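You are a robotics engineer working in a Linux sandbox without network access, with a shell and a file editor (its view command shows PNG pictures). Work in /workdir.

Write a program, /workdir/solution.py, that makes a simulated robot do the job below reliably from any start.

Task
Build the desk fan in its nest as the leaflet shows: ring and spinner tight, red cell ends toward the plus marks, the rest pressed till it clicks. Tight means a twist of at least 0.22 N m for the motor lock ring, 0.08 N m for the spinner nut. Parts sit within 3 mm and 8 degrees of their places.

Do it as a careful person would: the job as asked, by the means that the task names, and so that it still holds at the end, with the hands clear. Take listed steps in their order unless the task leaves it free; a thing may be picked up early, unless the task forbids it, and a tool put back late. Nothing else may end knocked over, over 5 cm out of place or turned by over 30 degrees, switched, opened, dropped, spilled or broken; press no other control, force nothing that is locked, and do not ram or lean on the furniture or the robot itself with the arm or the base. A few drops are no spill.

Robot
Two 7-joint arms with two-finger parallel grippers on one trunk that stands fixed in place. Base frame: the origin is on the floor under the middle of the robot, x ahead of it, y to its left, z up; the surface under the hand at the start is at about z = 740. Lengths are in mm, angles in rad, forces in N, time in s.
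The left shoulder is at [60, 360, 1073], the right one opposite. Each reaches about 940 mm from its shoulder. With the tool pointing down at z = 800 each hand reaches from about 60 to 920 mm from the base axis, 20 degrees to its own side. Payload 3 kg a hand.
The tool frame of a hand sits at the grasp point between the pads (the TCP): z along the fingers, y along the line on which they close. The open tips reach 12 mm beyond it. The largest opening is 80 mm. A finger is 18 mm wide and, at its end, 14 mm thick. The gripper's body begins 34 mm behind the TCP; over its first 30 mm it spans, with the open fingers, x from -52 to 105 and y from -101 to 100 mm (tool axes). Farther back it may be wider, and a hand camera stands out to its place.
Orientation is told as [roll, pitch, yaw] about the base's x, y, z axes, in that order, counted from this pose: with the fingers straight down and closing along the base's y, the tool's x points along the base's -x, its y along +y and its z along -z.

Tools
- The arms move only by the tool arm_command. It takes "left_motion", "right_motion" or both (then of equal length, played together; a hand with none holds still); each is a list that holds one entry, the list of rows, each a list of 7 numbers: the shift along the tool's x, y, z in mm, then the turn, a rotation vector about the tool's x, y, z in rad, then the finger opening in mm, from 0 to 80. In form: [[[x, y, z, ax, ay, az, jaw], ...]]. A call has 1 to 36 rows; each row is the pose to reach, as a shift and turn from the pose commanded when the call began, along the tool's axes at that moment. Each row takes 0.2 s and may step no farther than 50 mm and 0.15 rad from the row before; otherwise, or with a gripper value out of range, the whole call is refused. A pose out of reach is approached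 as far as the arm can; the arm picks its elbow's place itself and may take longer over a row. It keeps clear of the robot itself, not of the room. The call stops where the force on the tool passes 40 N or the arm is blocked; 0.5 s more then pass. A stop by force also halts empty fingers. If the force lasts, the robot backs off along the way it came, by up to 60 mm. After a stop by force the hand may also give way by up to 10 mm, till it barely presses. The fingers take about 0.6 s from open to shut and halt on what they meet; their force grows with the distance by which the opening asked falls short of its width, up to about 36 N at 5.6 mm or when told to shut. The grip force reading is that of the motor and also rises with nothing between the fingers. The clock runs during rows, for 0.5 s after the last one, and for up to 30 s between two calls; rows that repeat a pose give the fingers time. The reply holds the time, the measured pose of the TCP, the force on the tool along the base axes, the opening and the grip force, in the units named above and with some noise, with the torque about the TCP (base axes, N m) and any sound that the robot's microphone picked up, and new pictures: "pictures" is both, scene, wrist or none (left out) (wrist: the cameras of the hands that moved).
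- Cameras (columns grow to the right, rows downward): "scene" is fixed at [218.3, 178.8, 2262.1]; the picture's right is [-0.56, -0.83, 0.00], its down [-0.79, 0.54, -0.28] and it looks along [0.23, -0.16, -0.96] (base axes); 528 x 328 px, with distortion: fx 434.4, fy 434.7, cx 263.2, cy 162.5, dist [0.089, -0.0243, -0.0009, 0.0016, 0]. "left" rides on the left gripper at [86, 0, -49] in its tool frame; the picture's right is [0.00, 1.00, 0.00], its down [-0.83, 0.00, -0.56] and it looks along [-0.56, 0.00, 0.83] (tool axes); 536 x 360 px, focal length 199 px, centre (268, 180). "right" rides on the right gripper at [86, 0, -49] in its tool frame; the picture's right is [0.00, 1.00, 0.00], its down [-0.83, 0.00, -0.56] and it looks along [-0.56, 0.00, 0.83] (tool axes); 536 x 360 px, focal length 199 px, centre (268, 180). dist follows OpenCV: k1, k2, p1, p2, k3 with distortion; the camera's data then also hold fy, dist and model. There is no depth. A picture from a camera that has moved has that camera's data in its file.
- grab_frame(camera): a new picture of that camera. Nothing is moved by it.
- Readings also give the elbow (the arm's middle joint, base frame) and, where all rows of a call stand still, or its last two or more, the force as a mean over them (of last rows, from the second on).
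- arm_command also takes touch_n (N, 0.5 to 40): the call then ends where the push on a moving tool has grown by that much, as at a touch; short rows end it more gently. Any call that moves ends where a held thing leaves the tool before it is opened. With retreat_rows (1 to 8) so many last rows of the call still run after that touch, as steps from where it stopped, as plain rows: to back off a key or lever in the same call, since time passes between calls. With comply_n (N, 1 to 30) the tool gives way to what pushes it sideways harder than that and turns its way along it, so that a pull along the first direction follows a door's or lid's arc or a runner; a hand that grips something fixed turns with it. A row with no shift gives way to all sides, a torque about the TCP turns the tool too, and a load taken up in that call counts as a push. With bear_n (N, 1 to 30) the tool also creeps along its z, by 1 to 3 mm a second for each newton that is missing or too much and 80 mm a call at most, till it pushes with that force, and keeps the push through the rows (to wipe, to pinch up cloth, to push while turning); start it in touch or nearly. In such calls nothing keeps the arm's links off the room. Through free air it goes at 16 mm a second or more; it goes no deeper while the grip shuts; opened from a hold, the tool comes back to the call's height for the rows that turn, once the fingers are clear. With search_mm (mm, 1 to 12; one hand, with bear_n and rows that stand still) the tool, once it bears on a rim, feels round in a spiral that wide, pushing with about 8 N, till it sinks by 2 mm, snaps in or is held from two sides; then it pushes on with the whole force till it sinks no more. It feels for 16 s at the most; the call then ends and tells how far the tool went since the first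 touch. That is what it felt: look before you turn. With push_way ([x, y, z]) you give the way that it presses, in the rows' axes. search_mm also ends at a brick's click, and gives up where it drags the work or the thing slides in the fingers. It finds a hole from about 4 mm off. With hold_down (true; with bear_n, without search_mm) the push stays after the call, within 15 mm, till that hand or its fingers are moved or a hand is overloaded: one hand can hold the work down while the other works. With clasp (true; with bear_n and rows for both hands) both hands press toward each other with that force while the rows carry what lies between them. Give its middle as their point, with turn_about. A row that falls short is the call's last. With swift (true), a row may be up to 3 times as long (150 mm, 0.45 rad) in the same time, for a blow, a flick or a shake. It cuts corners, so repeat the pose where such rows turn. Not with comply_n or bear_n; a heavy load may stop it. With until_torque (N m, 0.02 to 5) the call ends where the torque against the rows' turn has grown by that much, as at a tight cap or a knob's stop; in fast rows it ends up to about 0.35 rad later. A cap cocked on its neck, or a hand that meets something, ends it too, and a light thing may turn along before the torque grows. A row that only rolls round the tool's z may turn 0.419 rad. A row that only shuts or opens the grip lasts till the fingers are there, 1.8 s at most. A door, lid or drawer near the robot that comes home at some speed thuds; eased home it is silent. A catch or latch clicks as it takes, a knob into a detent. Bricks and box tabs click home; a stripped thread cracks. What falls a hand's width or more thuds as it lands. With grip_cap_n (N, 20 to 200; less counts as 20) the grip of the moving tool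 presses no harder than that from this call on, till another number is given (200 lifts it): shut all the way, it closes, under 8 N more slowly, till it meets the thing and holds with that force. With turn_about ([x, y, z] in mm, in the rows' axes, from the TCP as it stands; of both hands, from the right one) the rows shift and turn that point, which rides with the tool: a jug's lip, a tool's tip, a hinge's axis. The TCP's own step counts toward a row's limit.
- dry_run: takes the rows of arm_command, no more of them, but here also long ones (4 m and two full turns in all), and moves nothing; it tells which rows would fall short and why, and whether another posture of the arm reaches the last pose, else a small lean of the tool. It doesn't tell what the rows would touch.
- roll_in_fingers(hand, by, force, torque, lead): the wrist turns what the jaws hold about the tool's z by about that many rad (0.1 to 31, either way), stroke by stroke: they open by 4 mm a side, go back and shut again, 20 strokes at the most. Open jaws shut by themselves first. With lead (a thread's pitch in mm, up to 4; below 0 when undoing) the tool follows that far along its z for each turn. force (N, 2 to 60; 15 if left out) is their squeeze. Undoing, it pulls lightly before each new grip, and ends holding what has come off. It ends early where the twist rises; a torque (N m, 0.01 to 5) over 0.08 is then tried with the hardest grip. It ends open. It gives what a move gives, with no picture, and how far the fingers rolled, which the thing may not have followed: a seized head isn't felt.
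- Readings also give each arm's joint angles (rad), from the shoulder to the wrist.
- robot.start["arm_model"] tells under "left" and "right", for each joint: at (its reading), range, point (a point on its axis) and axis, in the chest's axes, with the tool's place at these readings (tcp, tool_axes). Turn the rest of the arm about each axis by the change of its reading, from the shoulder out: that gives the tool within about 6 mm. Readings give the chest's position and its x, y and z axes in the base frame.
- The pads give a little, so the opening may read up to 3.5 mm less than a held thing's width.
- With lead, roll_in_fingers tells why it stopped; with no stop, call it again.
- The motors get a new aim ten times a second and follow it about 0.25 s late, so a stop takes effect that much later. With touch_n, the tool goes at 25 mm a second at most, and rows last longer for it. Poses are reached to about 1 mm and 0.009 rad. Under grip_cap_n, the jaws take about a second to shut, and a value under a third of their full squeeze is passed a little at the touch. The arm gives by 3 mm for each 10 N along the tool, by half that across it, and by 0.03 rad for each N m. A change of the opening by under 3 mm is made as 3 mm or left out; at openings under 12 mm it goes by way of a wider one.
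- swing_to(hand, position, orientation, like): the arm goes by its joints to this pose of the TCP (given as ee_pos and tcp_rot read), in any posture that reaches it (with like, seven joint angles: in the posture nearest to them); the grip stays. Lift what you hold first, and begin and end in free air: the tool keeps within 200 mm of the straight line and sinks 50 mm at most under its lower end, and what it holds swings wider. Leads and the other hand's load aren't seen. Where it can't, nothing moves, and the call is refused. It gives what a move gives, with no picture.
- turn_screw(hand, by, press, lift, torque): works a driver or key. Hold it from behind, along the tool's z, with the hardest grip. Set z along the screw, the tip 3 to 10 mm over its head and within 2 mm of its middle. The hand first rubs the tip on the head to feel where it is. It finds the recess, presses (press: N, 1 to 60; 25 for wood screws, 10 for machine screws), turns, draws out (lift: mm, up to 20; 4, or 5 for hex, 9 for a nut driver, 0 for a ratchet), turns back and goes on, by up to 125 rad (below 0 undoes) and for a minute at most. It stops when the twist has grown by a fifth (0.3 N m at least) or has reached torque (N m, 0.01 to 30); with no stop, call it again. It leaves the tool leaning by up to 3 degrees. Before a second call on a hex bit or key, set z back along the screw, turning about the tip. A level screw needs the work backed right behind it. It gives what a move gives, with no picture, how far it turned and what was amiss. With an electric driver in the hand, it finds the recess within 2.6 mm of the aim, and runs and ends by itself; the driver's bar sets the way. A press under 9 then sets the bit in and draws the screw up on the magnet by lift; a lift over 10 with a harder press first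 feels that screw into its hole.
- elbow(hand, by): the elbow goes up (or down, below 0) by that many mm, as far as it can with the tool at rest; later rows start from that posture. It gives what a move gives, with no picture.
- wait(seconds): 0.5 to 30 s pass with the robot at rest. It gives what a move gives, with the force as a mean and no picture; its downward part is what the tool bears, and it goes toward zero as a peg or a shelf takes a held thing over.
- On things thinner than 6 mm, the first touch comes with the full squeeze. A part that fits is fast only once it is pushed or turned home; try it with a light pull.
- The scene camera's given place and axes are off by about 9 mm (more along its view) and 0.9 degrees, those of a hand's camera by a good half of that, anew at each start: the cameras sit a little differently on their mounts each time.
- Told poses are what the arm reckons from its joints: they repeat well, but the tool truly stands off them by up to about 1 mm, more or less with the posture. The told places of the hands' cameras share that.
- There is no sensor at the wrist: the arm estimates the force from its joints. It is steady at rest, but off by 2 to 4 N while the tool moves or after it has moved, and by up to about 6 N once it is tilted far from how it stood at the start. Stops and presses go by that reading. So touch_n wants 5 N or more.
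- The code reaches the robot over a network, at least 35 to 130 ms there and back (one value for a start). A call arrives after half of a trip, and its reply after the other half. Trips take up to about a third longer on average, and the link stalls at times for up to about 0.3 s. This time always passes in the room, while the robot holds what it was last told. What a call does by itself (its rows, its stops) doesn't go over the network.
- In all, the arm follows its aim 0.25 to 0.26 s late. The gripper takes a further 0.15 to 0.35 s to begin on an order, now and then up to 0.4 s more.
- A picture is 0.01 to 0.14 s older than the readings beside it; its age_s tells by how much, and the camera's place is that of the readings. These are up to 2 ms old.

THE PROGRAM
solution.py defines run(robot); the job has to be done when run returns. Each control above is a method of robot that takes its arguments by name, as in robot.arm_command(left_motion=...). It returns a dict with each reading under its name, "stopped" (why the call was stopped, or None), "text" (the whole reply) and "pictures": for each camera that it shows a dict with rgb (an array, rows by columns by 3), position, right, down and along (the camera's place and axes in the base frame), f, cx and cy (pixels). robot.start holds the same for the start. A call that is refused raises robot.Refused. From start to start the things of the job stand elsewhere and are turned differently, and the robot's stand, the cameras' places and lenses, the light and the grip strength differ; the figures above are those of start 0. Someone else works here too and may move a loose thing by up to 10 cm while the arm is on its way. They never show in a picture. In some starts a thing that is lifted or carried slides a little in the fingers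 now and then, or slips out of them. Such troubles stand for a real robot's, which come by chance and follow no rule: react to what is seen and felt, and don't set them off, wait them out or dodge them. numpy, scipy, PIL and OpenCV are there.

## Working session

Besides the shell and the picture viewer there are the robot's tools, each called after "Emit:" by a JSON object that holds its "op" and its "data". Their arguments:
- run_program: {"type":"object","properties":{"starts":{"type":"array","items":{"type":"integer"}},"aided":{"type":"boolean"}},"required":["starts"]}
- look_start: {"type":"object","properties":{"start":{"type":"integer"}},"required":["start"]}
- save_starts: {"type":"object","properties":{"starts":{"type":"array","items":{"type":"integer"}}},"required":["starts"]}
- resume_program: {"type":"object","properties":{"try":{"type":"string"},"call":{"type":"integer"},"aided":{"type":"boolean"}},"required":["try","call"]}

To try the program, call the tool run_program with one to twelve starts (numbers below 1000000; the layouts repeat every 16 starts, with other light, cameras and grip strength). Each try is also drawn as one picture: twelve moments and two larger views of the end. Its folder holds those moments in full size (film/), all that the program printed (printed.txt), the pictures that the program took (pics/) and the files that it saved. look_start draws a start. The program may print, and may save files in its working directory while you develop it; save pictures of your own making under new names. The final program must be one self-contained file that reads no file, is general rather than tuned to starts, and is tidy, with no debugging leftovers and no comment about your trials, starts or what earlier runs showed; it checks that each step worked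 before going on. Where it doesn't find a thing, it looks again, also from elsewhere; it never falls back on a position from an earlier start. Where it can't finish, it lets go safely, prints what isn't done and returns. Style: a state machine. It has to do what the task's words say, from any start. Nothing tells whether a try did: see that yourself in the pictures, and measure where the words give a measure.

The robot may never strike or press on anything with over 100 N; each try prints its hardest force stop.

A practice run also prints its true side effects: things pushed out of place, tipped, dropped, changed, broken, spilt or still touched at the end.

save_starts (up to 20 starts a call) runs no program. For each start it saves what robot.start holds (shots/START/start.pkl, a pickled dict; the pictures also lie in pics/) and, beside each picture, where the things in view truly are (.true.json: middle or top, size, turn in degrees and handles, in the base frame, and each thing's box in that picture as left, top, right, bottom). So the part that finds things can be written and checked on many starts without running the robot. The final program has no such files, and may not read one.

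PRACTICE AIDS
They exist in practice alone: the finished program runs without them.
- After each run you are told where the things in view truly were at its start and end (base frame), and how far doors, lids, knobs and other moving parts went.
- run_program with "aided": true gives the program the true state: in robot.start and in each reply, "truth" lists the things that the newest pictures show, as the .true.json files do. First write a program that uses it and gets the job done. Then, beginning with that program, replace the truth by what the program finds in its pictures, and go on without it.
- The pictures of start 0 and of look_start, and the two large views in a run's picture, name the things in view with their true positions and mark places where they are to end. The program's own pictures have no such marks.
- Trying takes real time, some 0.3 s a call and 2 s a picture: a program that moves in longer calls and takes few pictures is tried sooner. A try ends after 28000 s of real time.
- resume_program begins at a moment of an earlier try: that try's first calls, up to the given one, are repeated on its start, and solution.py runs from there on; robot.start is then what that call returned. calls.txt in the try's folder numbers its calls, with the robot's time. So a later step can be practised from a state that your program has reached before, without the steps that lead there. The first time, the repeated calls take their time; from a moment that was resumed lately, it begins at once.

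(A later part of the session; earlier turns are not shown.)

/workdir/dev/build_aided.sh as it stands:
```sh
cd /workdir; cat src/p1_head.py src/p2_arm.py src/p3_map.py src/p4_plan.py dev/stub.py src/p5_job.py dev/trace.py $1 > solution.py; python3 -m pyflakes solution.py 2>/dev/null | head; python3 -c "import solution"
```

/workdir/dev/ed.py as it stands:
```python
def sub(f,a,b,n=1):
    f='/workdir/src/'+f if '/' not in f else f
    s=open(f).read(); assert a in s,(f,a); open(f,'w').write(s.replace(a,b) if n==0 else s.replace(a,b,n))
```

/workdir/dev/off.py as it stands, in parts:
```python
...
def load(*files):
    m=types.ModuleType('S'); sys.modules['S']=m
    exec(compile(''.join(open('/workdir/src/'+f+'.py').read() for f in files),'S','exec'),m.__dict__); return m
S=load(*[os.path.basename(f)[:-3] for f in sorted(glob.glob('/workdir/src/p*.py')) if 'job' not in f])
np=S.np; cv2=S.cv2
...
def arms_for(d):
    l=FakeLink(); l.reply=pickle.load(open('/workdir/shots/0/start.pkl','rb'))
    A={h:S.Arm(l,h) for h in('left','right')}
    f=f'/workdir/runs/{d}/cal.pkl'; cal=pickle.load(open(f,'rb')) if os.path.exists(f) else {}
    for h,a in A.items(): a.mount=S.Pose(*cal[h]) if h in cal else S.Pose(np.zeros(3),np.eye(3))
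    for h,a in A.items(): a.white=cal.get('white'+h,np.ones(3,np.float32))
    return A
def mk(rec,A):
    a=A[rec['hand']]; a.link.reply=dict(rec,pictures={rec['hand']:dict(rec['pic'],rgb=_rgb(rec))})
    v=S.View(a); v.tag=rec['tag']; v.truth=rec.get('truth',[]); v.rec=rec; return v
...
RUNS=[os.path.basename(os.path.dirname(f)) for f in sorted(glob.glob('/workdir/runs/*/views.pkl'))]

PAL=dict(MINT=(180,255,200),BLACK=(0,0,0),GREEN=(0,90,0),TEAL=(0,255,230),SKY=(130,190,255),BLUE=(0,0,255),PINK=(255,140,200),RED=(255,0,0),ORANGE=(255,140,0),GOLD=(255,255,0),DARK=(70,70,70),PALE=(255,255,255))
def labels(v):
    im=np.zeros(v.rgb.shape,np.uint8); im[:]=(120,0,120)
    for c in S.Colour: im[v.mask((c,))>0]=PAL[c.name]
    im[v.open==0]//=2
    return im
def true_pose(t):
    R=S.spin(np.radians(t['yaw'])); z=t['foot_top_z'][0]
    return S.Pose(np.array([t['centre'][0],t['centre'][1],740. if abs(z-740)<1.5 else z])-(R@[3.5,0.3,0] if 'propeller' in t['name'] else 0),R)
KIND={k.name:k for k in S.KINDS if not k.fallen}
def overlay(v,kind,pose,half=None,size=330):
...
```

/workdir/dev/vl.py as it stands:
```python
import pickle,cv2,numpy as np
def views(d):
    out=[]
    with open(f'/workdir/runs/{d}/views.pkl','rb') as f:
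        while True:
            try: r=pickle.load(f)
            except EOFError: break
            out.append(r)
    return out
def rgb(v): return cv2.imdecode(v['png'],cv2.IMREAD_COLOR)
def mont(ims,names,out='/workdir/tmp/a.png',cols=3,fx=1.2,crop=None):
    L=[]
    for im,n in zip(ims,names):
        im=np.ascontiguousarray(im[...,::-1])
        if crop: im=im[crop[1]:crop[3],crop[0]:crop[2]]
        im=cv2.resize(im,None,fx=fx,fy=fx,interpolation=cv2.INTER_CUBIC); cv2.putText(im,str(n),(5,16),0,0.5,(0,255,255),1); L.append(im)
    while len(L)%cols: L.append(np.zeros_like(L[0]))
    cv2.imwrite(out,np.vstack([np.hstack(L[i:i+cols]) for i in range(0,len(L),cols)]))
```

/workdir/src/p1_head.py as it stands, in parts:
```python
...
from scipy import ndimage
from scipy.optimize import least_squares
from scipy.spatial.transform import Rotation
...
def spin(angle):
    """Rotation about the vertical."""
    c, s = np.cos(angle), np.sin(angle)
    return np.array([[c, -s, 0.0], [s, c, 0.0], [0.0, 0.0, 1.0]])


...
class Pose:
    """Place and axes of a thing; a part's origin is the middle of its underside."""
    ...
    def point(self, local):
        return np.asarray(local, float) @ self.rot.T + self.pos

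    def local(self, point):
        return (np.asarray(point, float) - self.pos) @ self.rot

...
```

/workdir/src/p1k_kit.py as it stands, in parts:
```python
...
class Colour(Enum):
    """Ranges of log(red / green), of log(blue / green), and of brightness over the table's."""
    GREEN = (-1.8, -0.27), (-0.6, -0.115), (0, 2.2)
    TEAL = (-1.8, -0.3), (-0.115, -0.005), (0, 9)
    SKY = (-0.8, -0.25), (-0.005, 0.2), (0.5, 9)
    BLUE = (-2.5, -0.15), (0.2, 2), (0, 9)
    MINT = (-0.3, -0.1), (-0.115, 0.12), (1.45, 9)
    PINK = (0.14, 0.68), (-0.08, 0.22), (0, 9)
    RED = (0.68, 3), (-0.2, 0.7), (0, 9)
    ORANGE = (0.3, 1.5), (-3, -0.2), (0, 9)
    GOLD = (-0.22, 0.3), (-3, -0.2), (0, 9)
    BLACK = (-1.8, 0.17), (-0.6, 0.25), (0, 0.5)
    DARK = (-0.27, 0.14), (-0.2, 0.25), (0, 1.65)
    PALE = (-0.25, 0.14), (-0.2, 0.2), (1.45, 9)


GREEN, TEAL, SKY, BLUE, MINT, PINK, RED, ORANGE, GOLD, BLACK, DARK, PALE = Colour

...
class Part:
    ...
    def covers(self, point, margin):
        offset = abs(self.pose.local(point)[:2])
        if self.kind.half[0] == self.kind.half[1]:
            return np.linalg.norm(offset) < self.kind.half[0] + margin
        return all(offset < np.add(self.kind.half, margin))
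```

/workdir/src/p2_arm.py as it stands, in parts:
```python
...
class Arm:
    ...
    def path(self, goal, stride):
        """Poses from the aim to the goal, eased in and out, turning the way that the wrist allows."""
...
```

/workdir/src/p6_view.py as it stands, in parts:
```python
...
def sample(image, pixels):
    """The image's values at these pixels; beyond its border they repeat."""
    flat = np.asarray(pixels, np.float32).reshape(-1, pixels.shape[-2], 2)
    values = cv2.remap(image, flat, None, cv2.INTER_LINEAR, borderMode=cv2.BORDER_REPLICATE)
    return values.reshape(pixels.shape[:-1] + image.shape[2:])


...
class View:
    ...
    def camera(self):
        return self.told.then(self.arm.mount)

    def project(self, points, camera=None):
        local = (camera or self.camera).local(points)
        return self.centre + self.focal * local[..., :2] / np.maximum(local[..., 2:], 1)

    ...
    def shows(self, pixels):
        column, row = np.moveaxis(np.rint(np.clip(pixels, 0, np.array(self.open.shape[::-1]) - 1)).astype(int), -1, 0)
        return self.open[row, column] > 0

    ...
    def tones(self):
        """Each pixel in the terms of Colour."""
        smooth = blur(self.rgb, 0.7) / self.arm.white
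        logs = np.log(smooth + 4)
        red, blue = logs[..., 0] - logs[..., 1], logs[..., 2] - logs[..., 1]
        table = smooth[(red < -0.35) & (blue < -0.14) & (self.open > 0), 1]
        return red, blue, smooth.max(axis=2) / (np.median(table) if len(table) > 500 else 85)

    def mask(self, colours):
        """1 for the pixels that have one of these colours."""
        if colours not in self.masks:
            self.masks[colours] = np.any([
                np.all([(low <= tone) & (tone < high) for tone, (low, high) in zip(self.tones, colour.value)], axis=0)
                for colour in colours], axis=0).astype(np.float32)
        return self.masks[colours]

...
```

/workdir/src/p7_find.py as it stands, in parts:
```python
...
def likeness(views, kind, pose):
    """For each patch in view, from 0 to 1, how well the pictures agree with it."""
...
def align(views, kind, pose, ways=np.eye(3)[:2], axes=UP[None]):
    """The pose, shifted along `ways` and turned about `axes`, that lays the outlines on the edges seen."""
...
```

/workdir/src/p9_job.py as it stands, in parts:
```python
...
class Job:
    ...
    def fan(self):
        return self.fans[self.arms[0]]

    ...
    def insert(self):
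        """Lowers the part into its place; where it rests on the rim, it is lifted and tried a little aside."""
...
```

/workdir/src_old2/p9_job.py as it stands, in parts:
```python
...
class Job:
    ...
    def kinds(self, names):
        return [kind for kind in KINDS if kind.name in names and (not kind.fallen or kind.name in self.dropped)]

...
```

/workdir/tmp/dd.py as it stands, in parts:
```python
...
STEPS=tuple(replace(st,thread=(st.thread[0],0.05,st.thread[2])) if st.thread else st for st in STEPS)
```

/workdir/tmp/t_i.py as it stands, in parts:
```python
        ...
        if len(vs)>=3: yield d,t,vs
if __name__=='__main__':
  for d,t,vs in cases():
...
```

View /workdir/tmp/a.png

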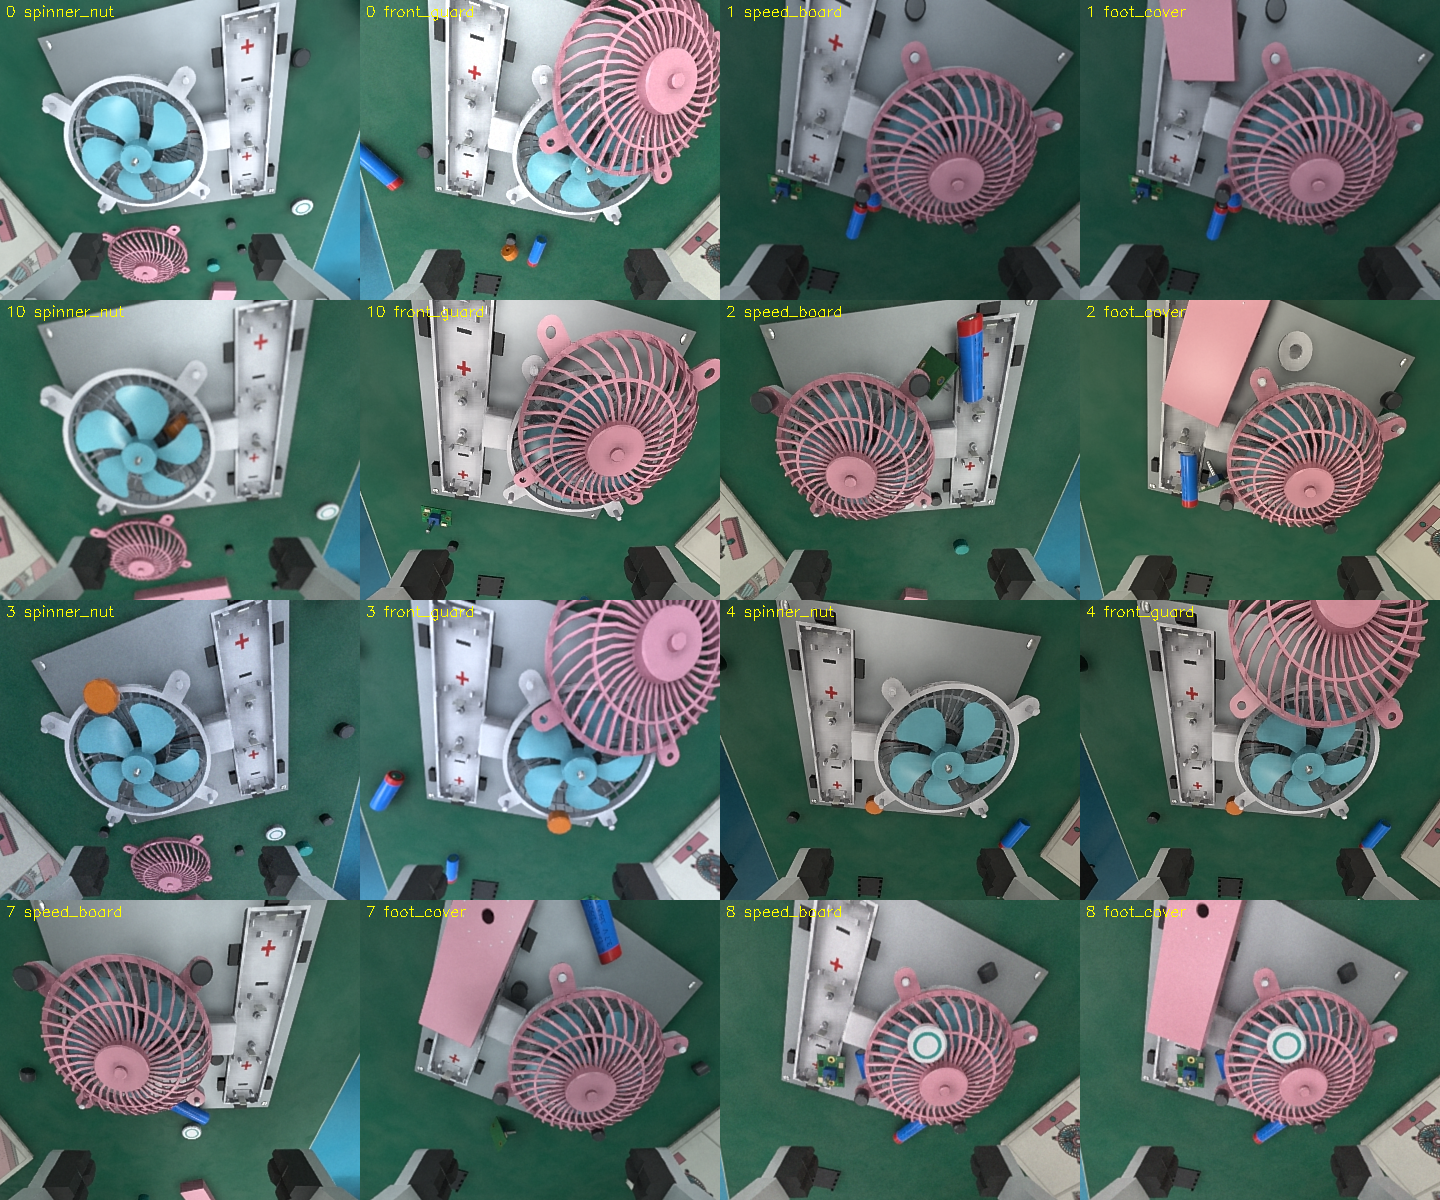

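```bash
cd /workdir; cat > tmp/mkstray.py <<'E'
import sys; sys.path.insert(0,'/workdir/dev')
from off import *
import re
cases=[]
for d in RUNS:
    if not d.startswith(('035','036')): continue
    V=_v=__import__('vl').views(d); G={}
    for r in V:
        if r['tag'].startswith(('coarse','fine')): G.setdefault(r['ndone'],{'coarse':[],'fine':[]})[r['tag'].split(':')[0]].append(r)
    L=[l for l in open(f'/workdir/runs/{d}/trace.txt') if l.startswith('# LANDED')]
    for (k,g),l in zip(G.items(),L):
        m=re.search(r'\[([^]]*)\] tilt (\d+)',l); loc=np.array([float(x) for x in m[1].split()])
        r=g['coarse'][0]; fan=S.Pose(*r['fan']); p=fan.point(loc)
        ts=[t for r in g['coarse'] for t in r['truth'] if t['name']==S.STEPS[k].kind.name]
        t=min(ts,key=lambda t:np.linalg.norm(p-t['centre']))
        cases.append((d,k,t,loc,g))
pickle.dump(cases,open('/workdir/tmp/stray.pkl','wb'))
for i,(d,k,t,loc,g) in enumerate(cases): print(i,d,k,t['name'],loc,t['tilt'],len(g['coarse']),len(g['fine']))
ims=[];names=[]
for i in (0,1,4,7,15,23,26,40):
    d,k,t,loc,g=cases[i]; A=arms_for(d); v=mk((g['fine'] or g['coarse'])[len(g['fine'])//2],A)
    ims+=[v.rgb.astype(np.uint8)[0:300,88:448],labels(v)[0:300,88:448]]; names+=[f'{i} {t["name"]}','']
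mont(ims,names,cols=4,fx=1)
E
python3 tmp/mkstray.py
```

```text
0 035_start1 0 fan motor [ 16. -13.  28.] 85 5 6
1 035_start1 1 motor lock ring [ 31. -48.  55.] 8 5 6
2 035_start1 2 fan propeller [-5.  4. 42.] 25 5 6
3 035_start2 0 fan motor [ -5. -17.  51.] 0 5 6
4 035_start2 1 motor lock ring [-82. -81.  24.] 162 5 6
5 035_start2 2 fan propeller [  62. -109.   30.] 26 5 6
6 035_start4 0 fan motor [ -58. -110.   35.] 0 5 6
7 035_start4 1 motor lock ring [   4. -152.   10.] 180 5 6
8 035_start4 2 fan propeller [  22. -121.   32.] 27 5 6
9 035_start8 0 fan motor [-26. -31.  38.] 0 5 6
10 035_start8 1 motor lock ring [ -44. -118.   16.] 13 5 6
11 035_start8 2 fan propeller [ 24. -27.  56.] 44 5 6
12 036_start0 3 spinner nut [ -43. -210.   13.] 90 5 6
13 036_start0 4 front guard [21. 79. 55.] 24 5 6
14 036_start1 5 retaining cap [100. 212.   6.] 180 5 6
15 036_start1 7 retaining cap [-72.  90.  12.] 0 5 6
16 036_start1 9 centre cap [-35. 154.   5.] 0 5 6
17 036_start1 10 battery cell [-50. -83.  15.] 168 5 6
18 036_start1 11 battery cell [ -53. -152.    9.] 105 5 6
19 036_start1 12 speed board [-155. -136.   16.] 0 5 6
20 036_start1 13 foot cover [-141.  119.   24.] 8 5 6
21 036_start1 14 speed knob [-411. -123. -686.] 0 5 6
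22 036_start10 3 spinner nut [-38. -12.  22.] 90 5 6
23 036_start10 4 front guard [ 8. 25. 69.] 0 5 6
24 036_start2 5 retaining cap [-118.  153.    6.] 0 5 6
25 036_start2 7 retaining cap [-80.  92.  12.] 0 5 6
26 036_start2 9 centre cap [-39.  88.  11.] 180 5 6
27 036_start2 10 battery cell [-377. -137. -709.] 123 5 6
28 036_start2 11 battery cell [-106.  -67.   25.] 159 5 6
29 036_start2 12 speed board [-85. -55.  16.] 121 5 6
30 036_start2 13 foot cover [-94. 117.  29.] 11 5 6
31 036_start2 14 speed knob [-122.   48.   61.] 11 5 6
32 036_start3 3 spinner nut [  1. -72.  53.] 0 5 6
33 036_start3 4 front guard [ 18. 101.  50.] 22 5 6
34 036_start4 3 spinner nut [-71. -99.  13.] 0 5 6
35 036_start4 4 front guard [-10. 120.  55.] 28 5 6
36 036_start7 5 retaining cap [-85.  31.  12.] 0 5 6
37 036_start7 7 retaining cap [-85.  31.  12.] 0 5 6
38 036_start7 9 centre cap [-57. 165.   5.] 0 5 6
39 036_start7 10 battery cell [ 146. -117.    9.] 0 5 3
40 036_start7 11 battery cell [-49. 109.  15.] 158 5 6
41 036_start7 12 speed board [ -21. -163.   10.] 121 5 6
42 036_start7 13 foot cover [-124.   70.   28.] 4 5 6
43 036_start7 14 speed knob [-82.  52.  13.] 180 5 6
44 036_start8 5 retaining cap [10. 92. 14.] 90 5 6
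45 036_start8 7 retaining cap [-92. 124.   6.] 180 5 6
46 036_start8 9 centre cap [-31.  30.  81.] 6 5 6
47 036_start8 10 battery cell [  30. -135.   13.] 145 5 6
48 036_start8 11 battery cell [-61. -58.  15.] 22 5 6
49 036_start8 12 speed board [-104.  -67.   34.] 6 5 6
50 036_start8 13 foot cover [-119.   84.   31.] 12 5 6
51 036_start8 14 speed knob [ 344. 1496. -728.] 90 5 0
```

View /workdir/tmp/a.png

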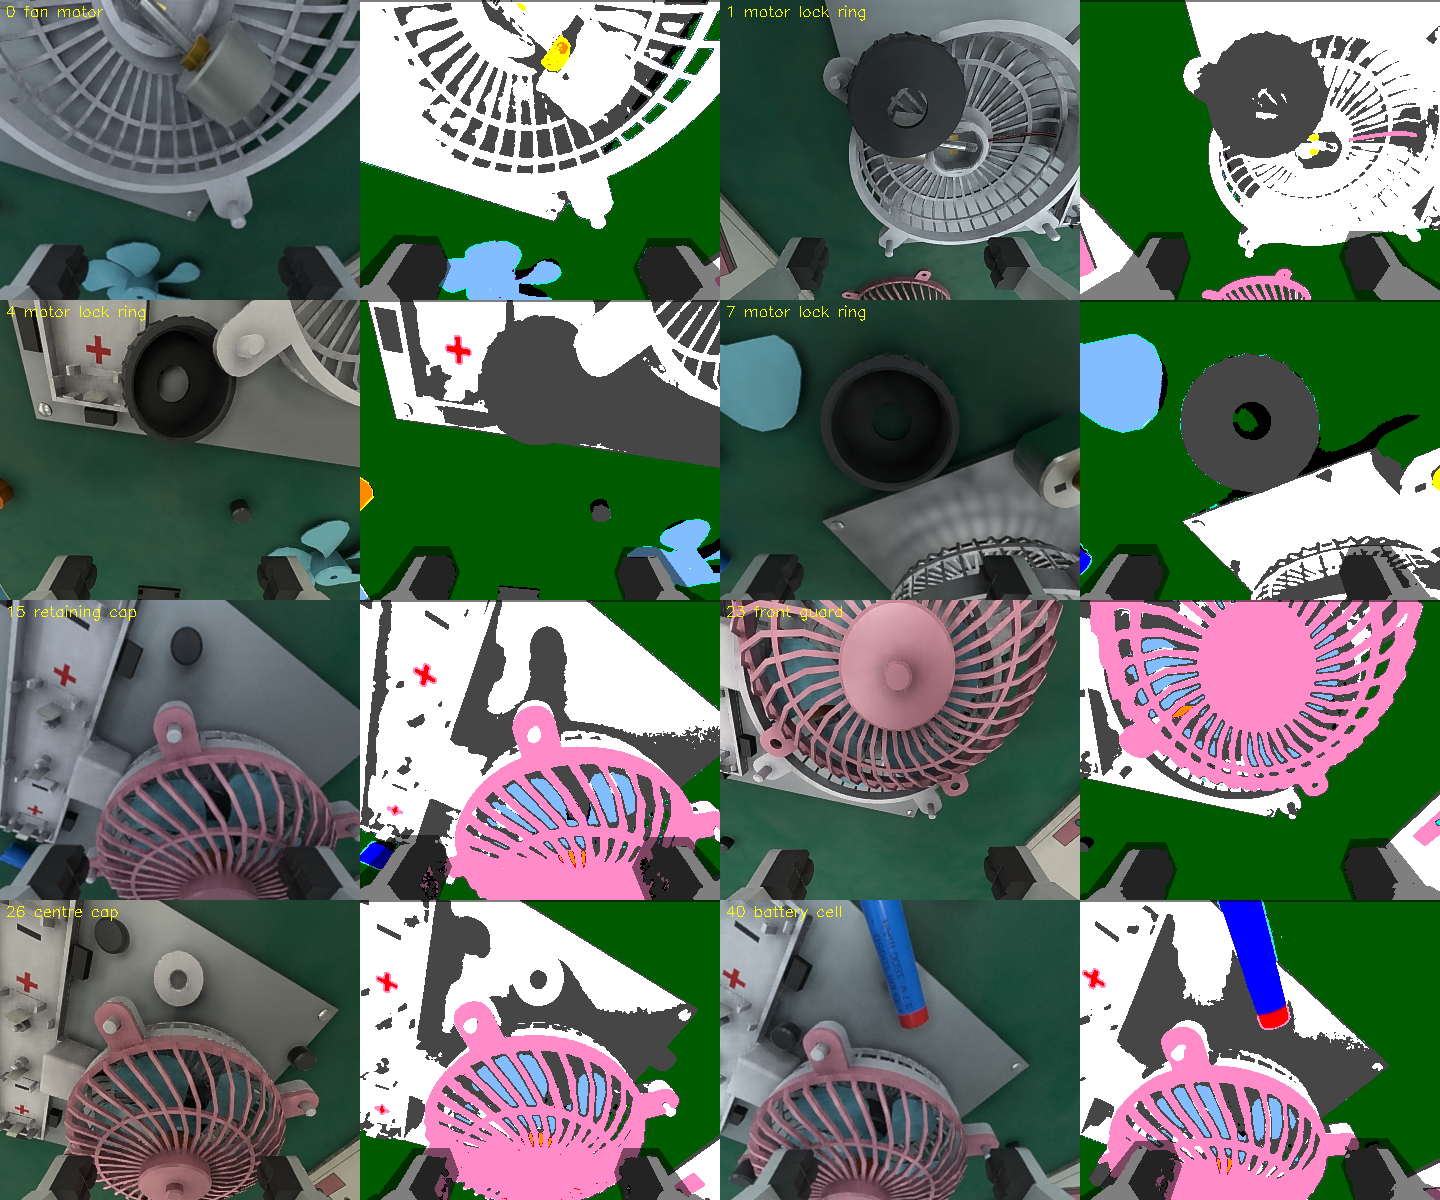

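```bash
cd /workdir; cat > tmp/t_stray.py <<'E'
import sys; sys.path.insert(0,'/workdir/dev')
from off import *
from scipy import ndimage
from scipy.optimize import differential_evolution
from scipy.spatial.transform import Rotation
cases=pickle.load(open('/workdir/tmp/stray.pkl','rb'))
# brightness of dark parts and of the plate round them
for i,(d,k,t,loc,g) in enumerate(cases):
    if k not in(0,1,5,7,9) or loc[2]<8: continue
    A=arms_for(d); V=[mk(r,A) for r in g['coarse']+g['fine']]
    c=np.array(t['centre']); R=S.STEPS[k].kind.half[0]
    ins=[];out=[];hue=[]
    for v in V:
        p=v.project(c); s=R*199/v.camera.local(c)[2]; a=np.arange(16)*np.pi/8; u=np.c_[np.cos(a),np.sin(a)]
        if not v.shows(p): continue
        ins+=list(S.sample(v.tones[2],p+0.6*s*u)); out+=list(S.sample(v.tones[2],p+1.6*s*u)); hue+=list(S.sample(v.tones[1],p+0.6*s*u))
    print(i,t['name'],'in',np.percentile(ins,[10,50,75,90]).round(2),'out',np.percentile(out,[10,25,50,90]).round(2),'blue',np.percentile(hue,[10,50,90]).round(2))
E
python3 tmp/t_stray.py
```

```text
0 fan motor in [1.01 1.42 1.67 1.99] out [1.15 1.33 1.52 2.17] blue [-0.37 -0.01  0.03]
1 motor lock ring in [0.7  0.79 0.84 1.  ] out [0.89 0.97 1.34 2.26] blue [0.01 0.02 0.03]
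3 fan motor in [1.07 1.38 1.69 2.14] out [0.98 1.19 1.37 1.85] blue [-0.31 -0.07 -0.02]
4 motor lock ring in [0.14 0.33 0.51 0.71] out [0.84 0.98 1.35 2.14] blue [-0.04 -0.01  0.02]
6 fan motor in [0.88 1.51 2.06 2.34] out [0.7  0.85 0.96 1.84] blue [-0.22 -0.07 -0.04]
7 motor lock ring in [0.13 0.3  0.46 0.63] out [0.71 0.86 0.96 2.01] blue [-0.01  0.01  0.04]
9 fan motor in [1.23 1.52 1.85 2.11] out [0.96 1.1  1.28 1.79] blue [-0.14 -0.05 -0.02]
10 motor lock ring in [0.45 0.78 0.83 0.91] out [0.78 0.88 1.16 1.78] blue [0.01 0.02 0.03]
15 retaining cap in [0.5  0.76 0.97 1.59] out [1.04 1.2  1.72 2.3 ] blue [0.01 0.03 0.06]
25 retaining cap in [0.43 0.78 0.85 1.38] out [1.03 1.18 1.51 1.89] blue [-0.01  0.01  0.02]
26 centre cap in [1.81 2.16 2.3  2.39] out [0.97 1.25 1.49 1.97] blue [0.01 0.02 0.09]
36 retaining cap in [0.52 0.71 1.   1.77] out [0.64 0.9  1.28 2.25] blue [0.01 0.03 0.1 ]
37 retaining cap in [0.51 0.71 0.96 1.72] out [0.69 0.9  1.3  2.18] blue [0.   0.03 0.1 ]
44 retaining cap in [0.48 0.63 1.02 1.75] out [0.99 1.08 1.3  1.85] blue [-0.    0.03  0.1 ]
46 centre cap in [1.56 1.89 2.13 2.29] out [0.96 1.14 1.57 2.18] blue [-0.04 -0.02  0.01]
```

```bash
cd /workdir; cat > src/p8s_stray.py <<'E'
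# ---------------------------------------------------------------------------------------------
# A part that has fallen on the nest or the fan
# ---------------------------------------------------------------------------------------------

OVER_NEST = np.moveaxis(np.mgrid[-220:140:4.0, -180:180:4.0, 6:110:4.0], 0, -1)
ON_GREY = {(DARK, BLACK): (SOOT,), (PALE, DARK): (WHITE,)}      # the ranges that set grey parts off from the nest


def silhouette(view, kind, pose):
    """The pixels that a part's first patch covers."""
    corners = view.project(pose.point(kind.looks[0].corners))
    hull = cv2.convexHull(np.int32(16 * np.clip(corners, -2000, 2000)))
    return cv2.fillConvexPoly(np.zeros_like(view.open), hull, 1, shift=4)


def best_cover(gains, kind, middle):
    """The pose, with its middle near this point, whose silhouettes cover most of the part's colours."""
    def pose_of(values):
        rot = Rotation.from_rotvec([*values[3:5], 0]).as_matrix() @ spin(values[5])
        return Pose(middle + values[:3] - rot @ kind.looks[0].corners.mean(axis=0), rot)

    def loss(values):
        pose = pose_of(values)
        covered = sum(cv2.sumElems(cv2.copyTo(gain, silhouette(view, kind, pose)))[0] for view, gain in gains.items())
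        return -covered * (1 - 0.03 * values[3:5] @ values[3:5])

    reach = 8 + kind.radius / 3
    bounds = [(-reach, reach)] * 3 + [(-0.8, 0.8)] * 2 + [(0, kind.symmetry)]
    return pose_of(differential_evolution(loss, bounds, popsize=6, maxiter=50, seed=0, polish=False).x)


def find_stray(views, kinds, fan, known):
    """The part that lies on the nest or the fan, at whatever height and tilt, and is none of those known; or None."""
    key = kinds[0].looks[0]
    colours = ON_GREY.get(key.colours, key.colours)
    gains = {view: (view.mask(colours) - 0.35) * view.open for view in views}
    for view, part in product(views, known):
        if set(part.kind.looks[0].colours) & set(key.colours):
            gains[view] *= 1 - cv2.dilate(silhouette(view, part.kind, part.pose), None, iterations=2)
    space = fan.point(OVER_NEST)
    votes = sum(sample(gain, view.project(space)) for view, gain in gains.items())
    votes = ndimage.gaussian_filter(votes, min(kinds[0].half) / 8)
    peaks = (votes == ndimage.maximum_filter(votes, 7)) & (votes > 0)
    found = []
    for middle, kind in product(space[peaks][np.argsort(-votes[peaks])[:3]], kinds):
        seen = replace(kind, looks=(replace(kind.looks[0], colours=colours), *kind.looks[1:]))
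        pose = best_cover(gains, kind, middle)
        rough=pose
        pose = align(views, seen, pose, np.eye(3), np.eye(3))
        found.append(Part(kind, pose, likeness(views, seen, pose)[0]))
        found[-1].rough=rough; found[-1].all=likeness(views, seen, pose); found[-1].mid=middle
    return found
E
python3 - <<'E'
import sys; sys.path.insert(0,'/workdir/dev')
from ed import sub
sub('p1k_kit.py',"""    PALE = (-0.25, 0.14), (-0.2, 0.2), (1.45, 9)
""","""    PALE = (-0.25, 0.14), (-0.2, 0.2), (1.45, 9)
    SOOT = (-0.27, 0.14), (-0.2, 0.25), (0, 1.0)
    WHITE = (-0.25, 0.14), (-0.2, 0.2), (1.85, 9)
""")
sub('p1k_kit.py',"BLACK, DARK, PALE = Colour","BLACK, DARK, PALE, SOOT, WHITE = Colour")
sub('p1_head.py',"import least_squares","import differential_evolution, least_squares")
E
sed -i 's/PAL=dict(MINT/PAL=dict(SOOT=(40,40,40),WHITE=(255,255,230),MINT/' dev/off.py
cat > tmp/t_stray.py <<'E'
import sys; sys.path.insert(0,'/workdir/dev')
from off import *
cv2.setNumThreads(1)
cases=pickle.load(open('/workdir/tmp/stray.pkl','rb'))
def known_of(k,g,t,d):
    r=g['coarse'][0]; fan=S.Pose(*r['fan']); known=[]
    seen={}
    for r in g['coarse']:
        for u in r['truth']:
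            if u['name'] in KIND and np.linalg.norm(np.subtract(u['centre'],t['centre']))>3: seen[(u['name'],round(u['centre'][0]/8),round(u['centre'][1]/8))]=u
    for u in seen.values():
        p=true_pose(u)
        if u['tilt']>5: p=S.Pose(np.array(u['centre'])-KIND[u['name']].tall/2*S.UP,p.rot)
        known.append(S.Part(KIND[u['name']],p))
    return fan,known
def centre(part):
    k=part.kind; return part.pose.point([0,0,k.tall/2])
def tilt(p): return np.degrees(np.arccos(p.rot[2,2]))
if __name__=='__main__':
  which=sys.argv[1]; ids=[int(a) for a in sys.argv[2:]]
  for i,(d,k,t,loc,g) in enumerate(cases):
    if ids and i not in ids: continue
    if loc[2]<0: continue
    A=arms_for(d); V=[mk(r,A) for r in g['coarse']+(g['fine'] if which=='f' else [])]
    fan,known=known_of(k,g,t,d); kinds=[x for x in S.KINDS if x.name==t['name']]
    t0=time.time(); F=S.find_stray(V,kinds,fan,known); F.sort(key=lambda p:-np.nan_to_num(p.evidence))
    print(i,t['name'],loc,'tilt',t['tilt'],f'{time.time()-t0:.0f}s')
    for p in F[:3]: print('     ',p.kind.fallen,(centre(p)-t['centre']).round(1),f'tilt {tilt(p.pose):.0f} rough {tilt(p.rough):.0f}',(p.rough.point([0,0,p.kind.tall/2])-t['centre']).round(1),p.all.round(2)[:4],flush=True)
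E
(python3 tmp/t_stray.py c 2 5 8 11 13 23 33 35 20 30 42 50 > tmp/o1.txt 2>&1 &  python3 tmp/t_stray.py c 1 4 10 15 17 28 32 34 40 43 46 49 > tmp/o2.txt 2>&1; wait); cat tmp/o1.txt tmp/o2.txt
```

```text
2 fan propeller [-5.  4. 42.] tilt 25 1s
      0 [ 1.4  0.7 -1.5] tilt 24 rough 23 [ 4.7 -2.5 -8.3] [0.72 1.   1.  ]
      0 [-206.5  176.    63.4] tilt 40 rough 40 [-206.5  176.    63.4] [0.63 0.57 0.07]
      0 [-203.6   49.2   38.1] tilt 50 rough 50 [-203.6   49.2   38.1] [0.58  nan  nan]
5 fan propeller [  62. -109.   30.] tilt 26 1s
      0 [  3.6  -0.6 -15.5] tilt 33 rough 23 [-7.5  1.5 -4.1] [0.75 0.97 0.72]
      0 [-275.6  292.8   65.3] tilt 38 rough 39 [-277.2  290.1   64.8] [0.62 0.44 0.64]
8 fan propeller [  22. -121.   32.] tilt 27 0s
      0 [ 1.8  7.  -9.2] tilt 31 rough 26 [-2.6  6.5 -3.7] [0.78 1.   0.5 ]
11 fan propeller [ 24. -27.  56.] tilt 44 1s
      0 [ -0.7 -11.5 -25.1] tilt 40 rough 42 [  2.4  -7.8 -22.3] [0.69 0.99 0.39]
      0 [-247.1  196.9   51.4] tilt 47 rough 48 [-242.3  199.4   46. ] [0.68 0.71 0.2 ]
      0 [-252.5  115.    39. ] tilt 51 rough 51 [-252.5  115.    39. ] [0.26 0.23 0.13]
13 front guard [21. 79. 55.] tilt 24 1s
      0 [-0.4  0.4  1.4] tilt 22 rough 17 [-1.5 -1.5 -5.1] [0.84 0.22 0.1  0.  ]
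20 foot cover [-141.  119.   24.] tilt 8 2s
      0 [ 0.6  1.5 -0.6] tilt 8 rough 6 [-3.5 15.  -1.1] [0.96 1.  ]
      0 [  5.7 -11.3  -0.7] tilt 18 rough 11 [  9.5 -20.8   0.8] [0.72 0.02]
      0 [ 234.2 -102.7  -53.2] tilt 42 rough 44 [ 231.8 -101.3  -48.4] [0.16  nan]
23 front guard [ 8. 25. 69.] tilt 0 1s
      0 [ -3.3  -0.8 -19.2] tilt 22 rough 23 [ -4.1  -1.  -19.4] [0.39 0.   0.   0.08]
30 foot cover [-94. 117.  29.] tilt 11 2s
      0 [ 0.2 -0.6 -0.8] tilt 11 rough 11 [ 0.5 -2.9  0.9] [0.91 1.  ]
      0 [ 0.3 -0.3 -0.9] tilt 11 rough 13 [ 3.6 18.1 -5.4] [0.91 1.  ]
      0 [269.1  87.5  18.2] tilt 34 rough 28 [271.   87.2  20. ] [0.45  nan]
33 front guard [ 18. 101.  50.] tilt 22 1s
      0 [-0.1 -0.6  1.5] tilt 20 rough 20 [-0.9  0.  -0.2] [0.84 0.19 0.01 0.01]
35 front guard [-10. 120.  55.] tilt 28 1s
      0 [-0.   0.6  0.6] tilt 26 rough 23 [-1.1  1.2 -5.2] [0.85 0.09 0.09 0.  ]
42 foot cover [-124.   70.   28.] tilt 4 2s
      0 [0.7 0.3 1.3] tilt 4 rough 5 [0.7 1.  2. ] [0.98 1.  ]
      0 [145.8 -37.   42.7] tilt 37 rough 40 [145.9 -35.7  42.3] [0.16 0.41]
      0 [178.2 -29.  -60.2] tilt 52 rough 46 [177.  -28.8 -62.2] [0.13 0.24]
50 foot cover [-119.   84.   31.] tilt 12 2s
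      0 [ 0.1 -0.7 -0.3] tilt 12 rough 14 [ 0.9 -0.4  0.9] [0.96 1.  ]
      0 [297.4 101.5  32.9] tilt 35 rough 36 [297.1  99.8  32.2] [0.34  nan]
      0 [136.7 -53.6  28. ] tilt 51 rough 49 [136.3 -52.3  27.8] [0.08 0.43]
1 motor lock ring [ 31. -48.  55.] tilt 8 3s
      2 [-0.  -2.2 -2.3] tilt 7 rough 12 [ 0.6 -2.3 -4.6] [0.86  nan 0.06]
      0 [-0.1 -2.2 -2.1] tilt 5 rough 11 [ 0.8 -2.5 -4.5] [0.85 0.35  nan]
      1 [-0.8 -1.8 -1.5] tilt 45 rough 40 [ 0.6 -1.7 -3.7] [0.83 0.14  nan]
4 motor lock ring [-82. -81.  24.] tilt 162 2s
      0 [-0.2 -0.2 -2.1] tilt 14 rough 14 [-1.1 -0.9 -3.7] [0.63 0.22  nan]
      2 [-0.3 -0.2 -1.6] tilt 17 rough 14 [-1.2 -1.  -3.8] [0.62  nan 0.84]
      1 [ 0.  -0.1 -2. ] tilt 43 rough 44 [ 0.1  0.1 -1.6] [0.62 0.2   nan]
10 motor lock ring [ -44. -118.   16.] tilt 13 3s
      2 [-0.3 -1.6 -1.8] tilt 16 rough 11 [-0.1 -1.5 -3.3] [0.95  nan 0.05]
      0 [-0.3 -1.5 -1.6] tilt 16 rough 11 [-0.1 -1.5 -3.3] [0.95 1.    nan]
      1 [-0.4  0.8 -3.1] tilt 41 rough 42 [-0.5 -0.3 -3.9] [0.76  nan 0.51]
15 retaining cap [-72.  90.  12.] tilt 0 2s
      1 [ -24.1 -159.9   -0.9] tilt 6 rough 5 [ -23.1 -160.1   -2.5] [0.29 0.24]
      0 [ -24.2 -160.8   -3.1] tilt 8 rough 9 [ -23.3 -159.7   -1.8] [0.28 0.98  nan]
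      0 [-25.1 -20.1  -3. ] tilt 8 rough 7 [-23.6 -20.3  -5.7] [0.28 1.    nan]
17 battery cell [-50. -83.  15.] tilt 168 2s
      0 [-0.1 -1.9 -1.1] tilt 3 rough 6 [ 0.7 -4.3 -0.3] [0.48 0.5 ]
      0 [  4.4 128.7  19.8] tilt 39 rough 37 [  4.5 127.9  19.8] [0.34 0.2 ]
      0 [-174.3  158.1   56.3] tilt 22 rough 17 [-178.3  160.9   53.3] [0.24 0.  ]
28 battery cell [-106.  -67.   25.] tilt 159 2s
      0 [-1.3 -1.5 -0.3] tilt 14 rough 12 [-1.3 -1.6 -0.6] [0.92 0.74]
      0 [ 61.5 109.8  27. ] tilt 16 rough 13 [ 60.6 109.8  26.8] [0.33 0.18]
      0 [-92.9 225.5  53.4] tilt 4 rough 3 [-95.4 224.3  53.9] [0.17 0.  ]
32 spinner nut [  1. -72.  53.] tilt 0 1s
      2 [-0.8 -1.2 -1.2] tilt 2 rough 9 [-1.1 -1.1  0.8] [0.98 0.03]
      0 [-0.7 -1.2  0.6] tilt 1 rough 5 [-0.8 -1.2  1.6] [0.98  nan]
      1 [-1.5 -0.8  0.5] tilt 40 rough 36 [-1.5 -1.1  1.4] [0.96  nan]
34 spinner nut [-71. -99.  13.] tilt 0 1s
      0 [ 0.1  0.2 -0.3] tilt 4 rough 4 [-0.4  0.3  2. ] [0.82  nan]
      2 [ 0.1  0.2 -2.3] tilt 2 rough 2 [0.4 0.2 0.5] [0.81 0.05]
      1 [ 0.1  1.1 -0.7] tilt 34 rough 26 [0.1 0.6 1.6] [0.81  nan]
40 battery cell [-49. 109.  15.] tilt 158 1s
      0 [-0.6 -0.  -0.4] tilt 13 rough 12 [-0.6 -0.2  1.8] [0.8  0.64]
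      0 [-145.6  -53.9   84.6] tilt 9 rough 11 [-145.3  -54.4   86. ] [0.16 0.  ]
      0 [ -1.1 -28.8  18.9] tilt 34 rough 27 [ -2.9 -30.2  22.6] [0.15 0.43]
43 speed knob [-82.  52.  13.] tilt 180 1s
      0 [-0.9 -0.3  1.2] tilt 2 rough 6 [-0.5 -0.5  3.4] [0.56  nan]
      1 [-1.1 -0.5  3.7] tilt 21 rough 16 [-1.  -0.7  6.3] [0.55 0.06]
      2 [-0.8 -0.2 -0.6] tilt 1 rough 6 [-0.7  0.1  1.1] [0.54 0.97]
46 centre cap [-31.  30.  81.] tilt 6 2s
      1 [-82.9  35.9 -62.7] tilt 60 rough 60 [-85.9  35.4 -64.4] [0.4   nan 0.09]
      0 [-82.2  34.9 -60.1] tilt 13 rough 16 [-85.2  35.2 -63.5] [0.39 1.   0.12  nan]
      2 [-83.6  37.1 -63.6] tilt 12 rough 7 [-86.7  35.8 -66.6] [0.38  nan 0.14]
49 speed board [-104.  -67.   34.] tilt 6 1s
      0 [-112.   215.6   37.8] tilt 28 rough 27 [-115.5  218.1   36.4] [0.23 0.   0.  ]
      0 [-114.7  115.1   47.5] tilt 42 rough 46 [-115.1  117.1   49.1] [0.18 0.   0.  ]
      0 [-119.6  242.3   80.6] tilt 21 rough 22 [-120.7  244.2   81.1] [0.13 0.   0.  ]
```

```bash
cd /workdir; cat > tmp/t_stray2.py <<'E'
import sys; sys.path.insert(0,'/workdir/tmp')
from t_stray import *
ims=[];names=[]
for i in map(int,sys.argv[2:]):
    d,k,t,loc,g=cases[i]; A=arms_for(d); V=[mk(r,A) for r in g['coarse']+(g['fine'] if sys.argv[1]=='f' else [])]
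    fan,known=known_of(k,g,t,d); kinds=[x for x in S.KINDS if x.name==t['name']]
    F=S.find_stray(V,kinds,fan,known); p=max(F,key=lambda p:np.nan_to_num(p.evidence)) if isinstance(F,list) else F
    W=[mk(r,A) for r in g['coarse']]
    for v in (W[0],W[1],W[2],W[4]):
        ims.append(overlay(v,p.kind,p.pose)); names.append(f'{i}')
mont(ims,names,cols=4,fx=1)
E
python3 tmp/t_stray2.py c 5 11 23 15
```

```text
(no output)
```

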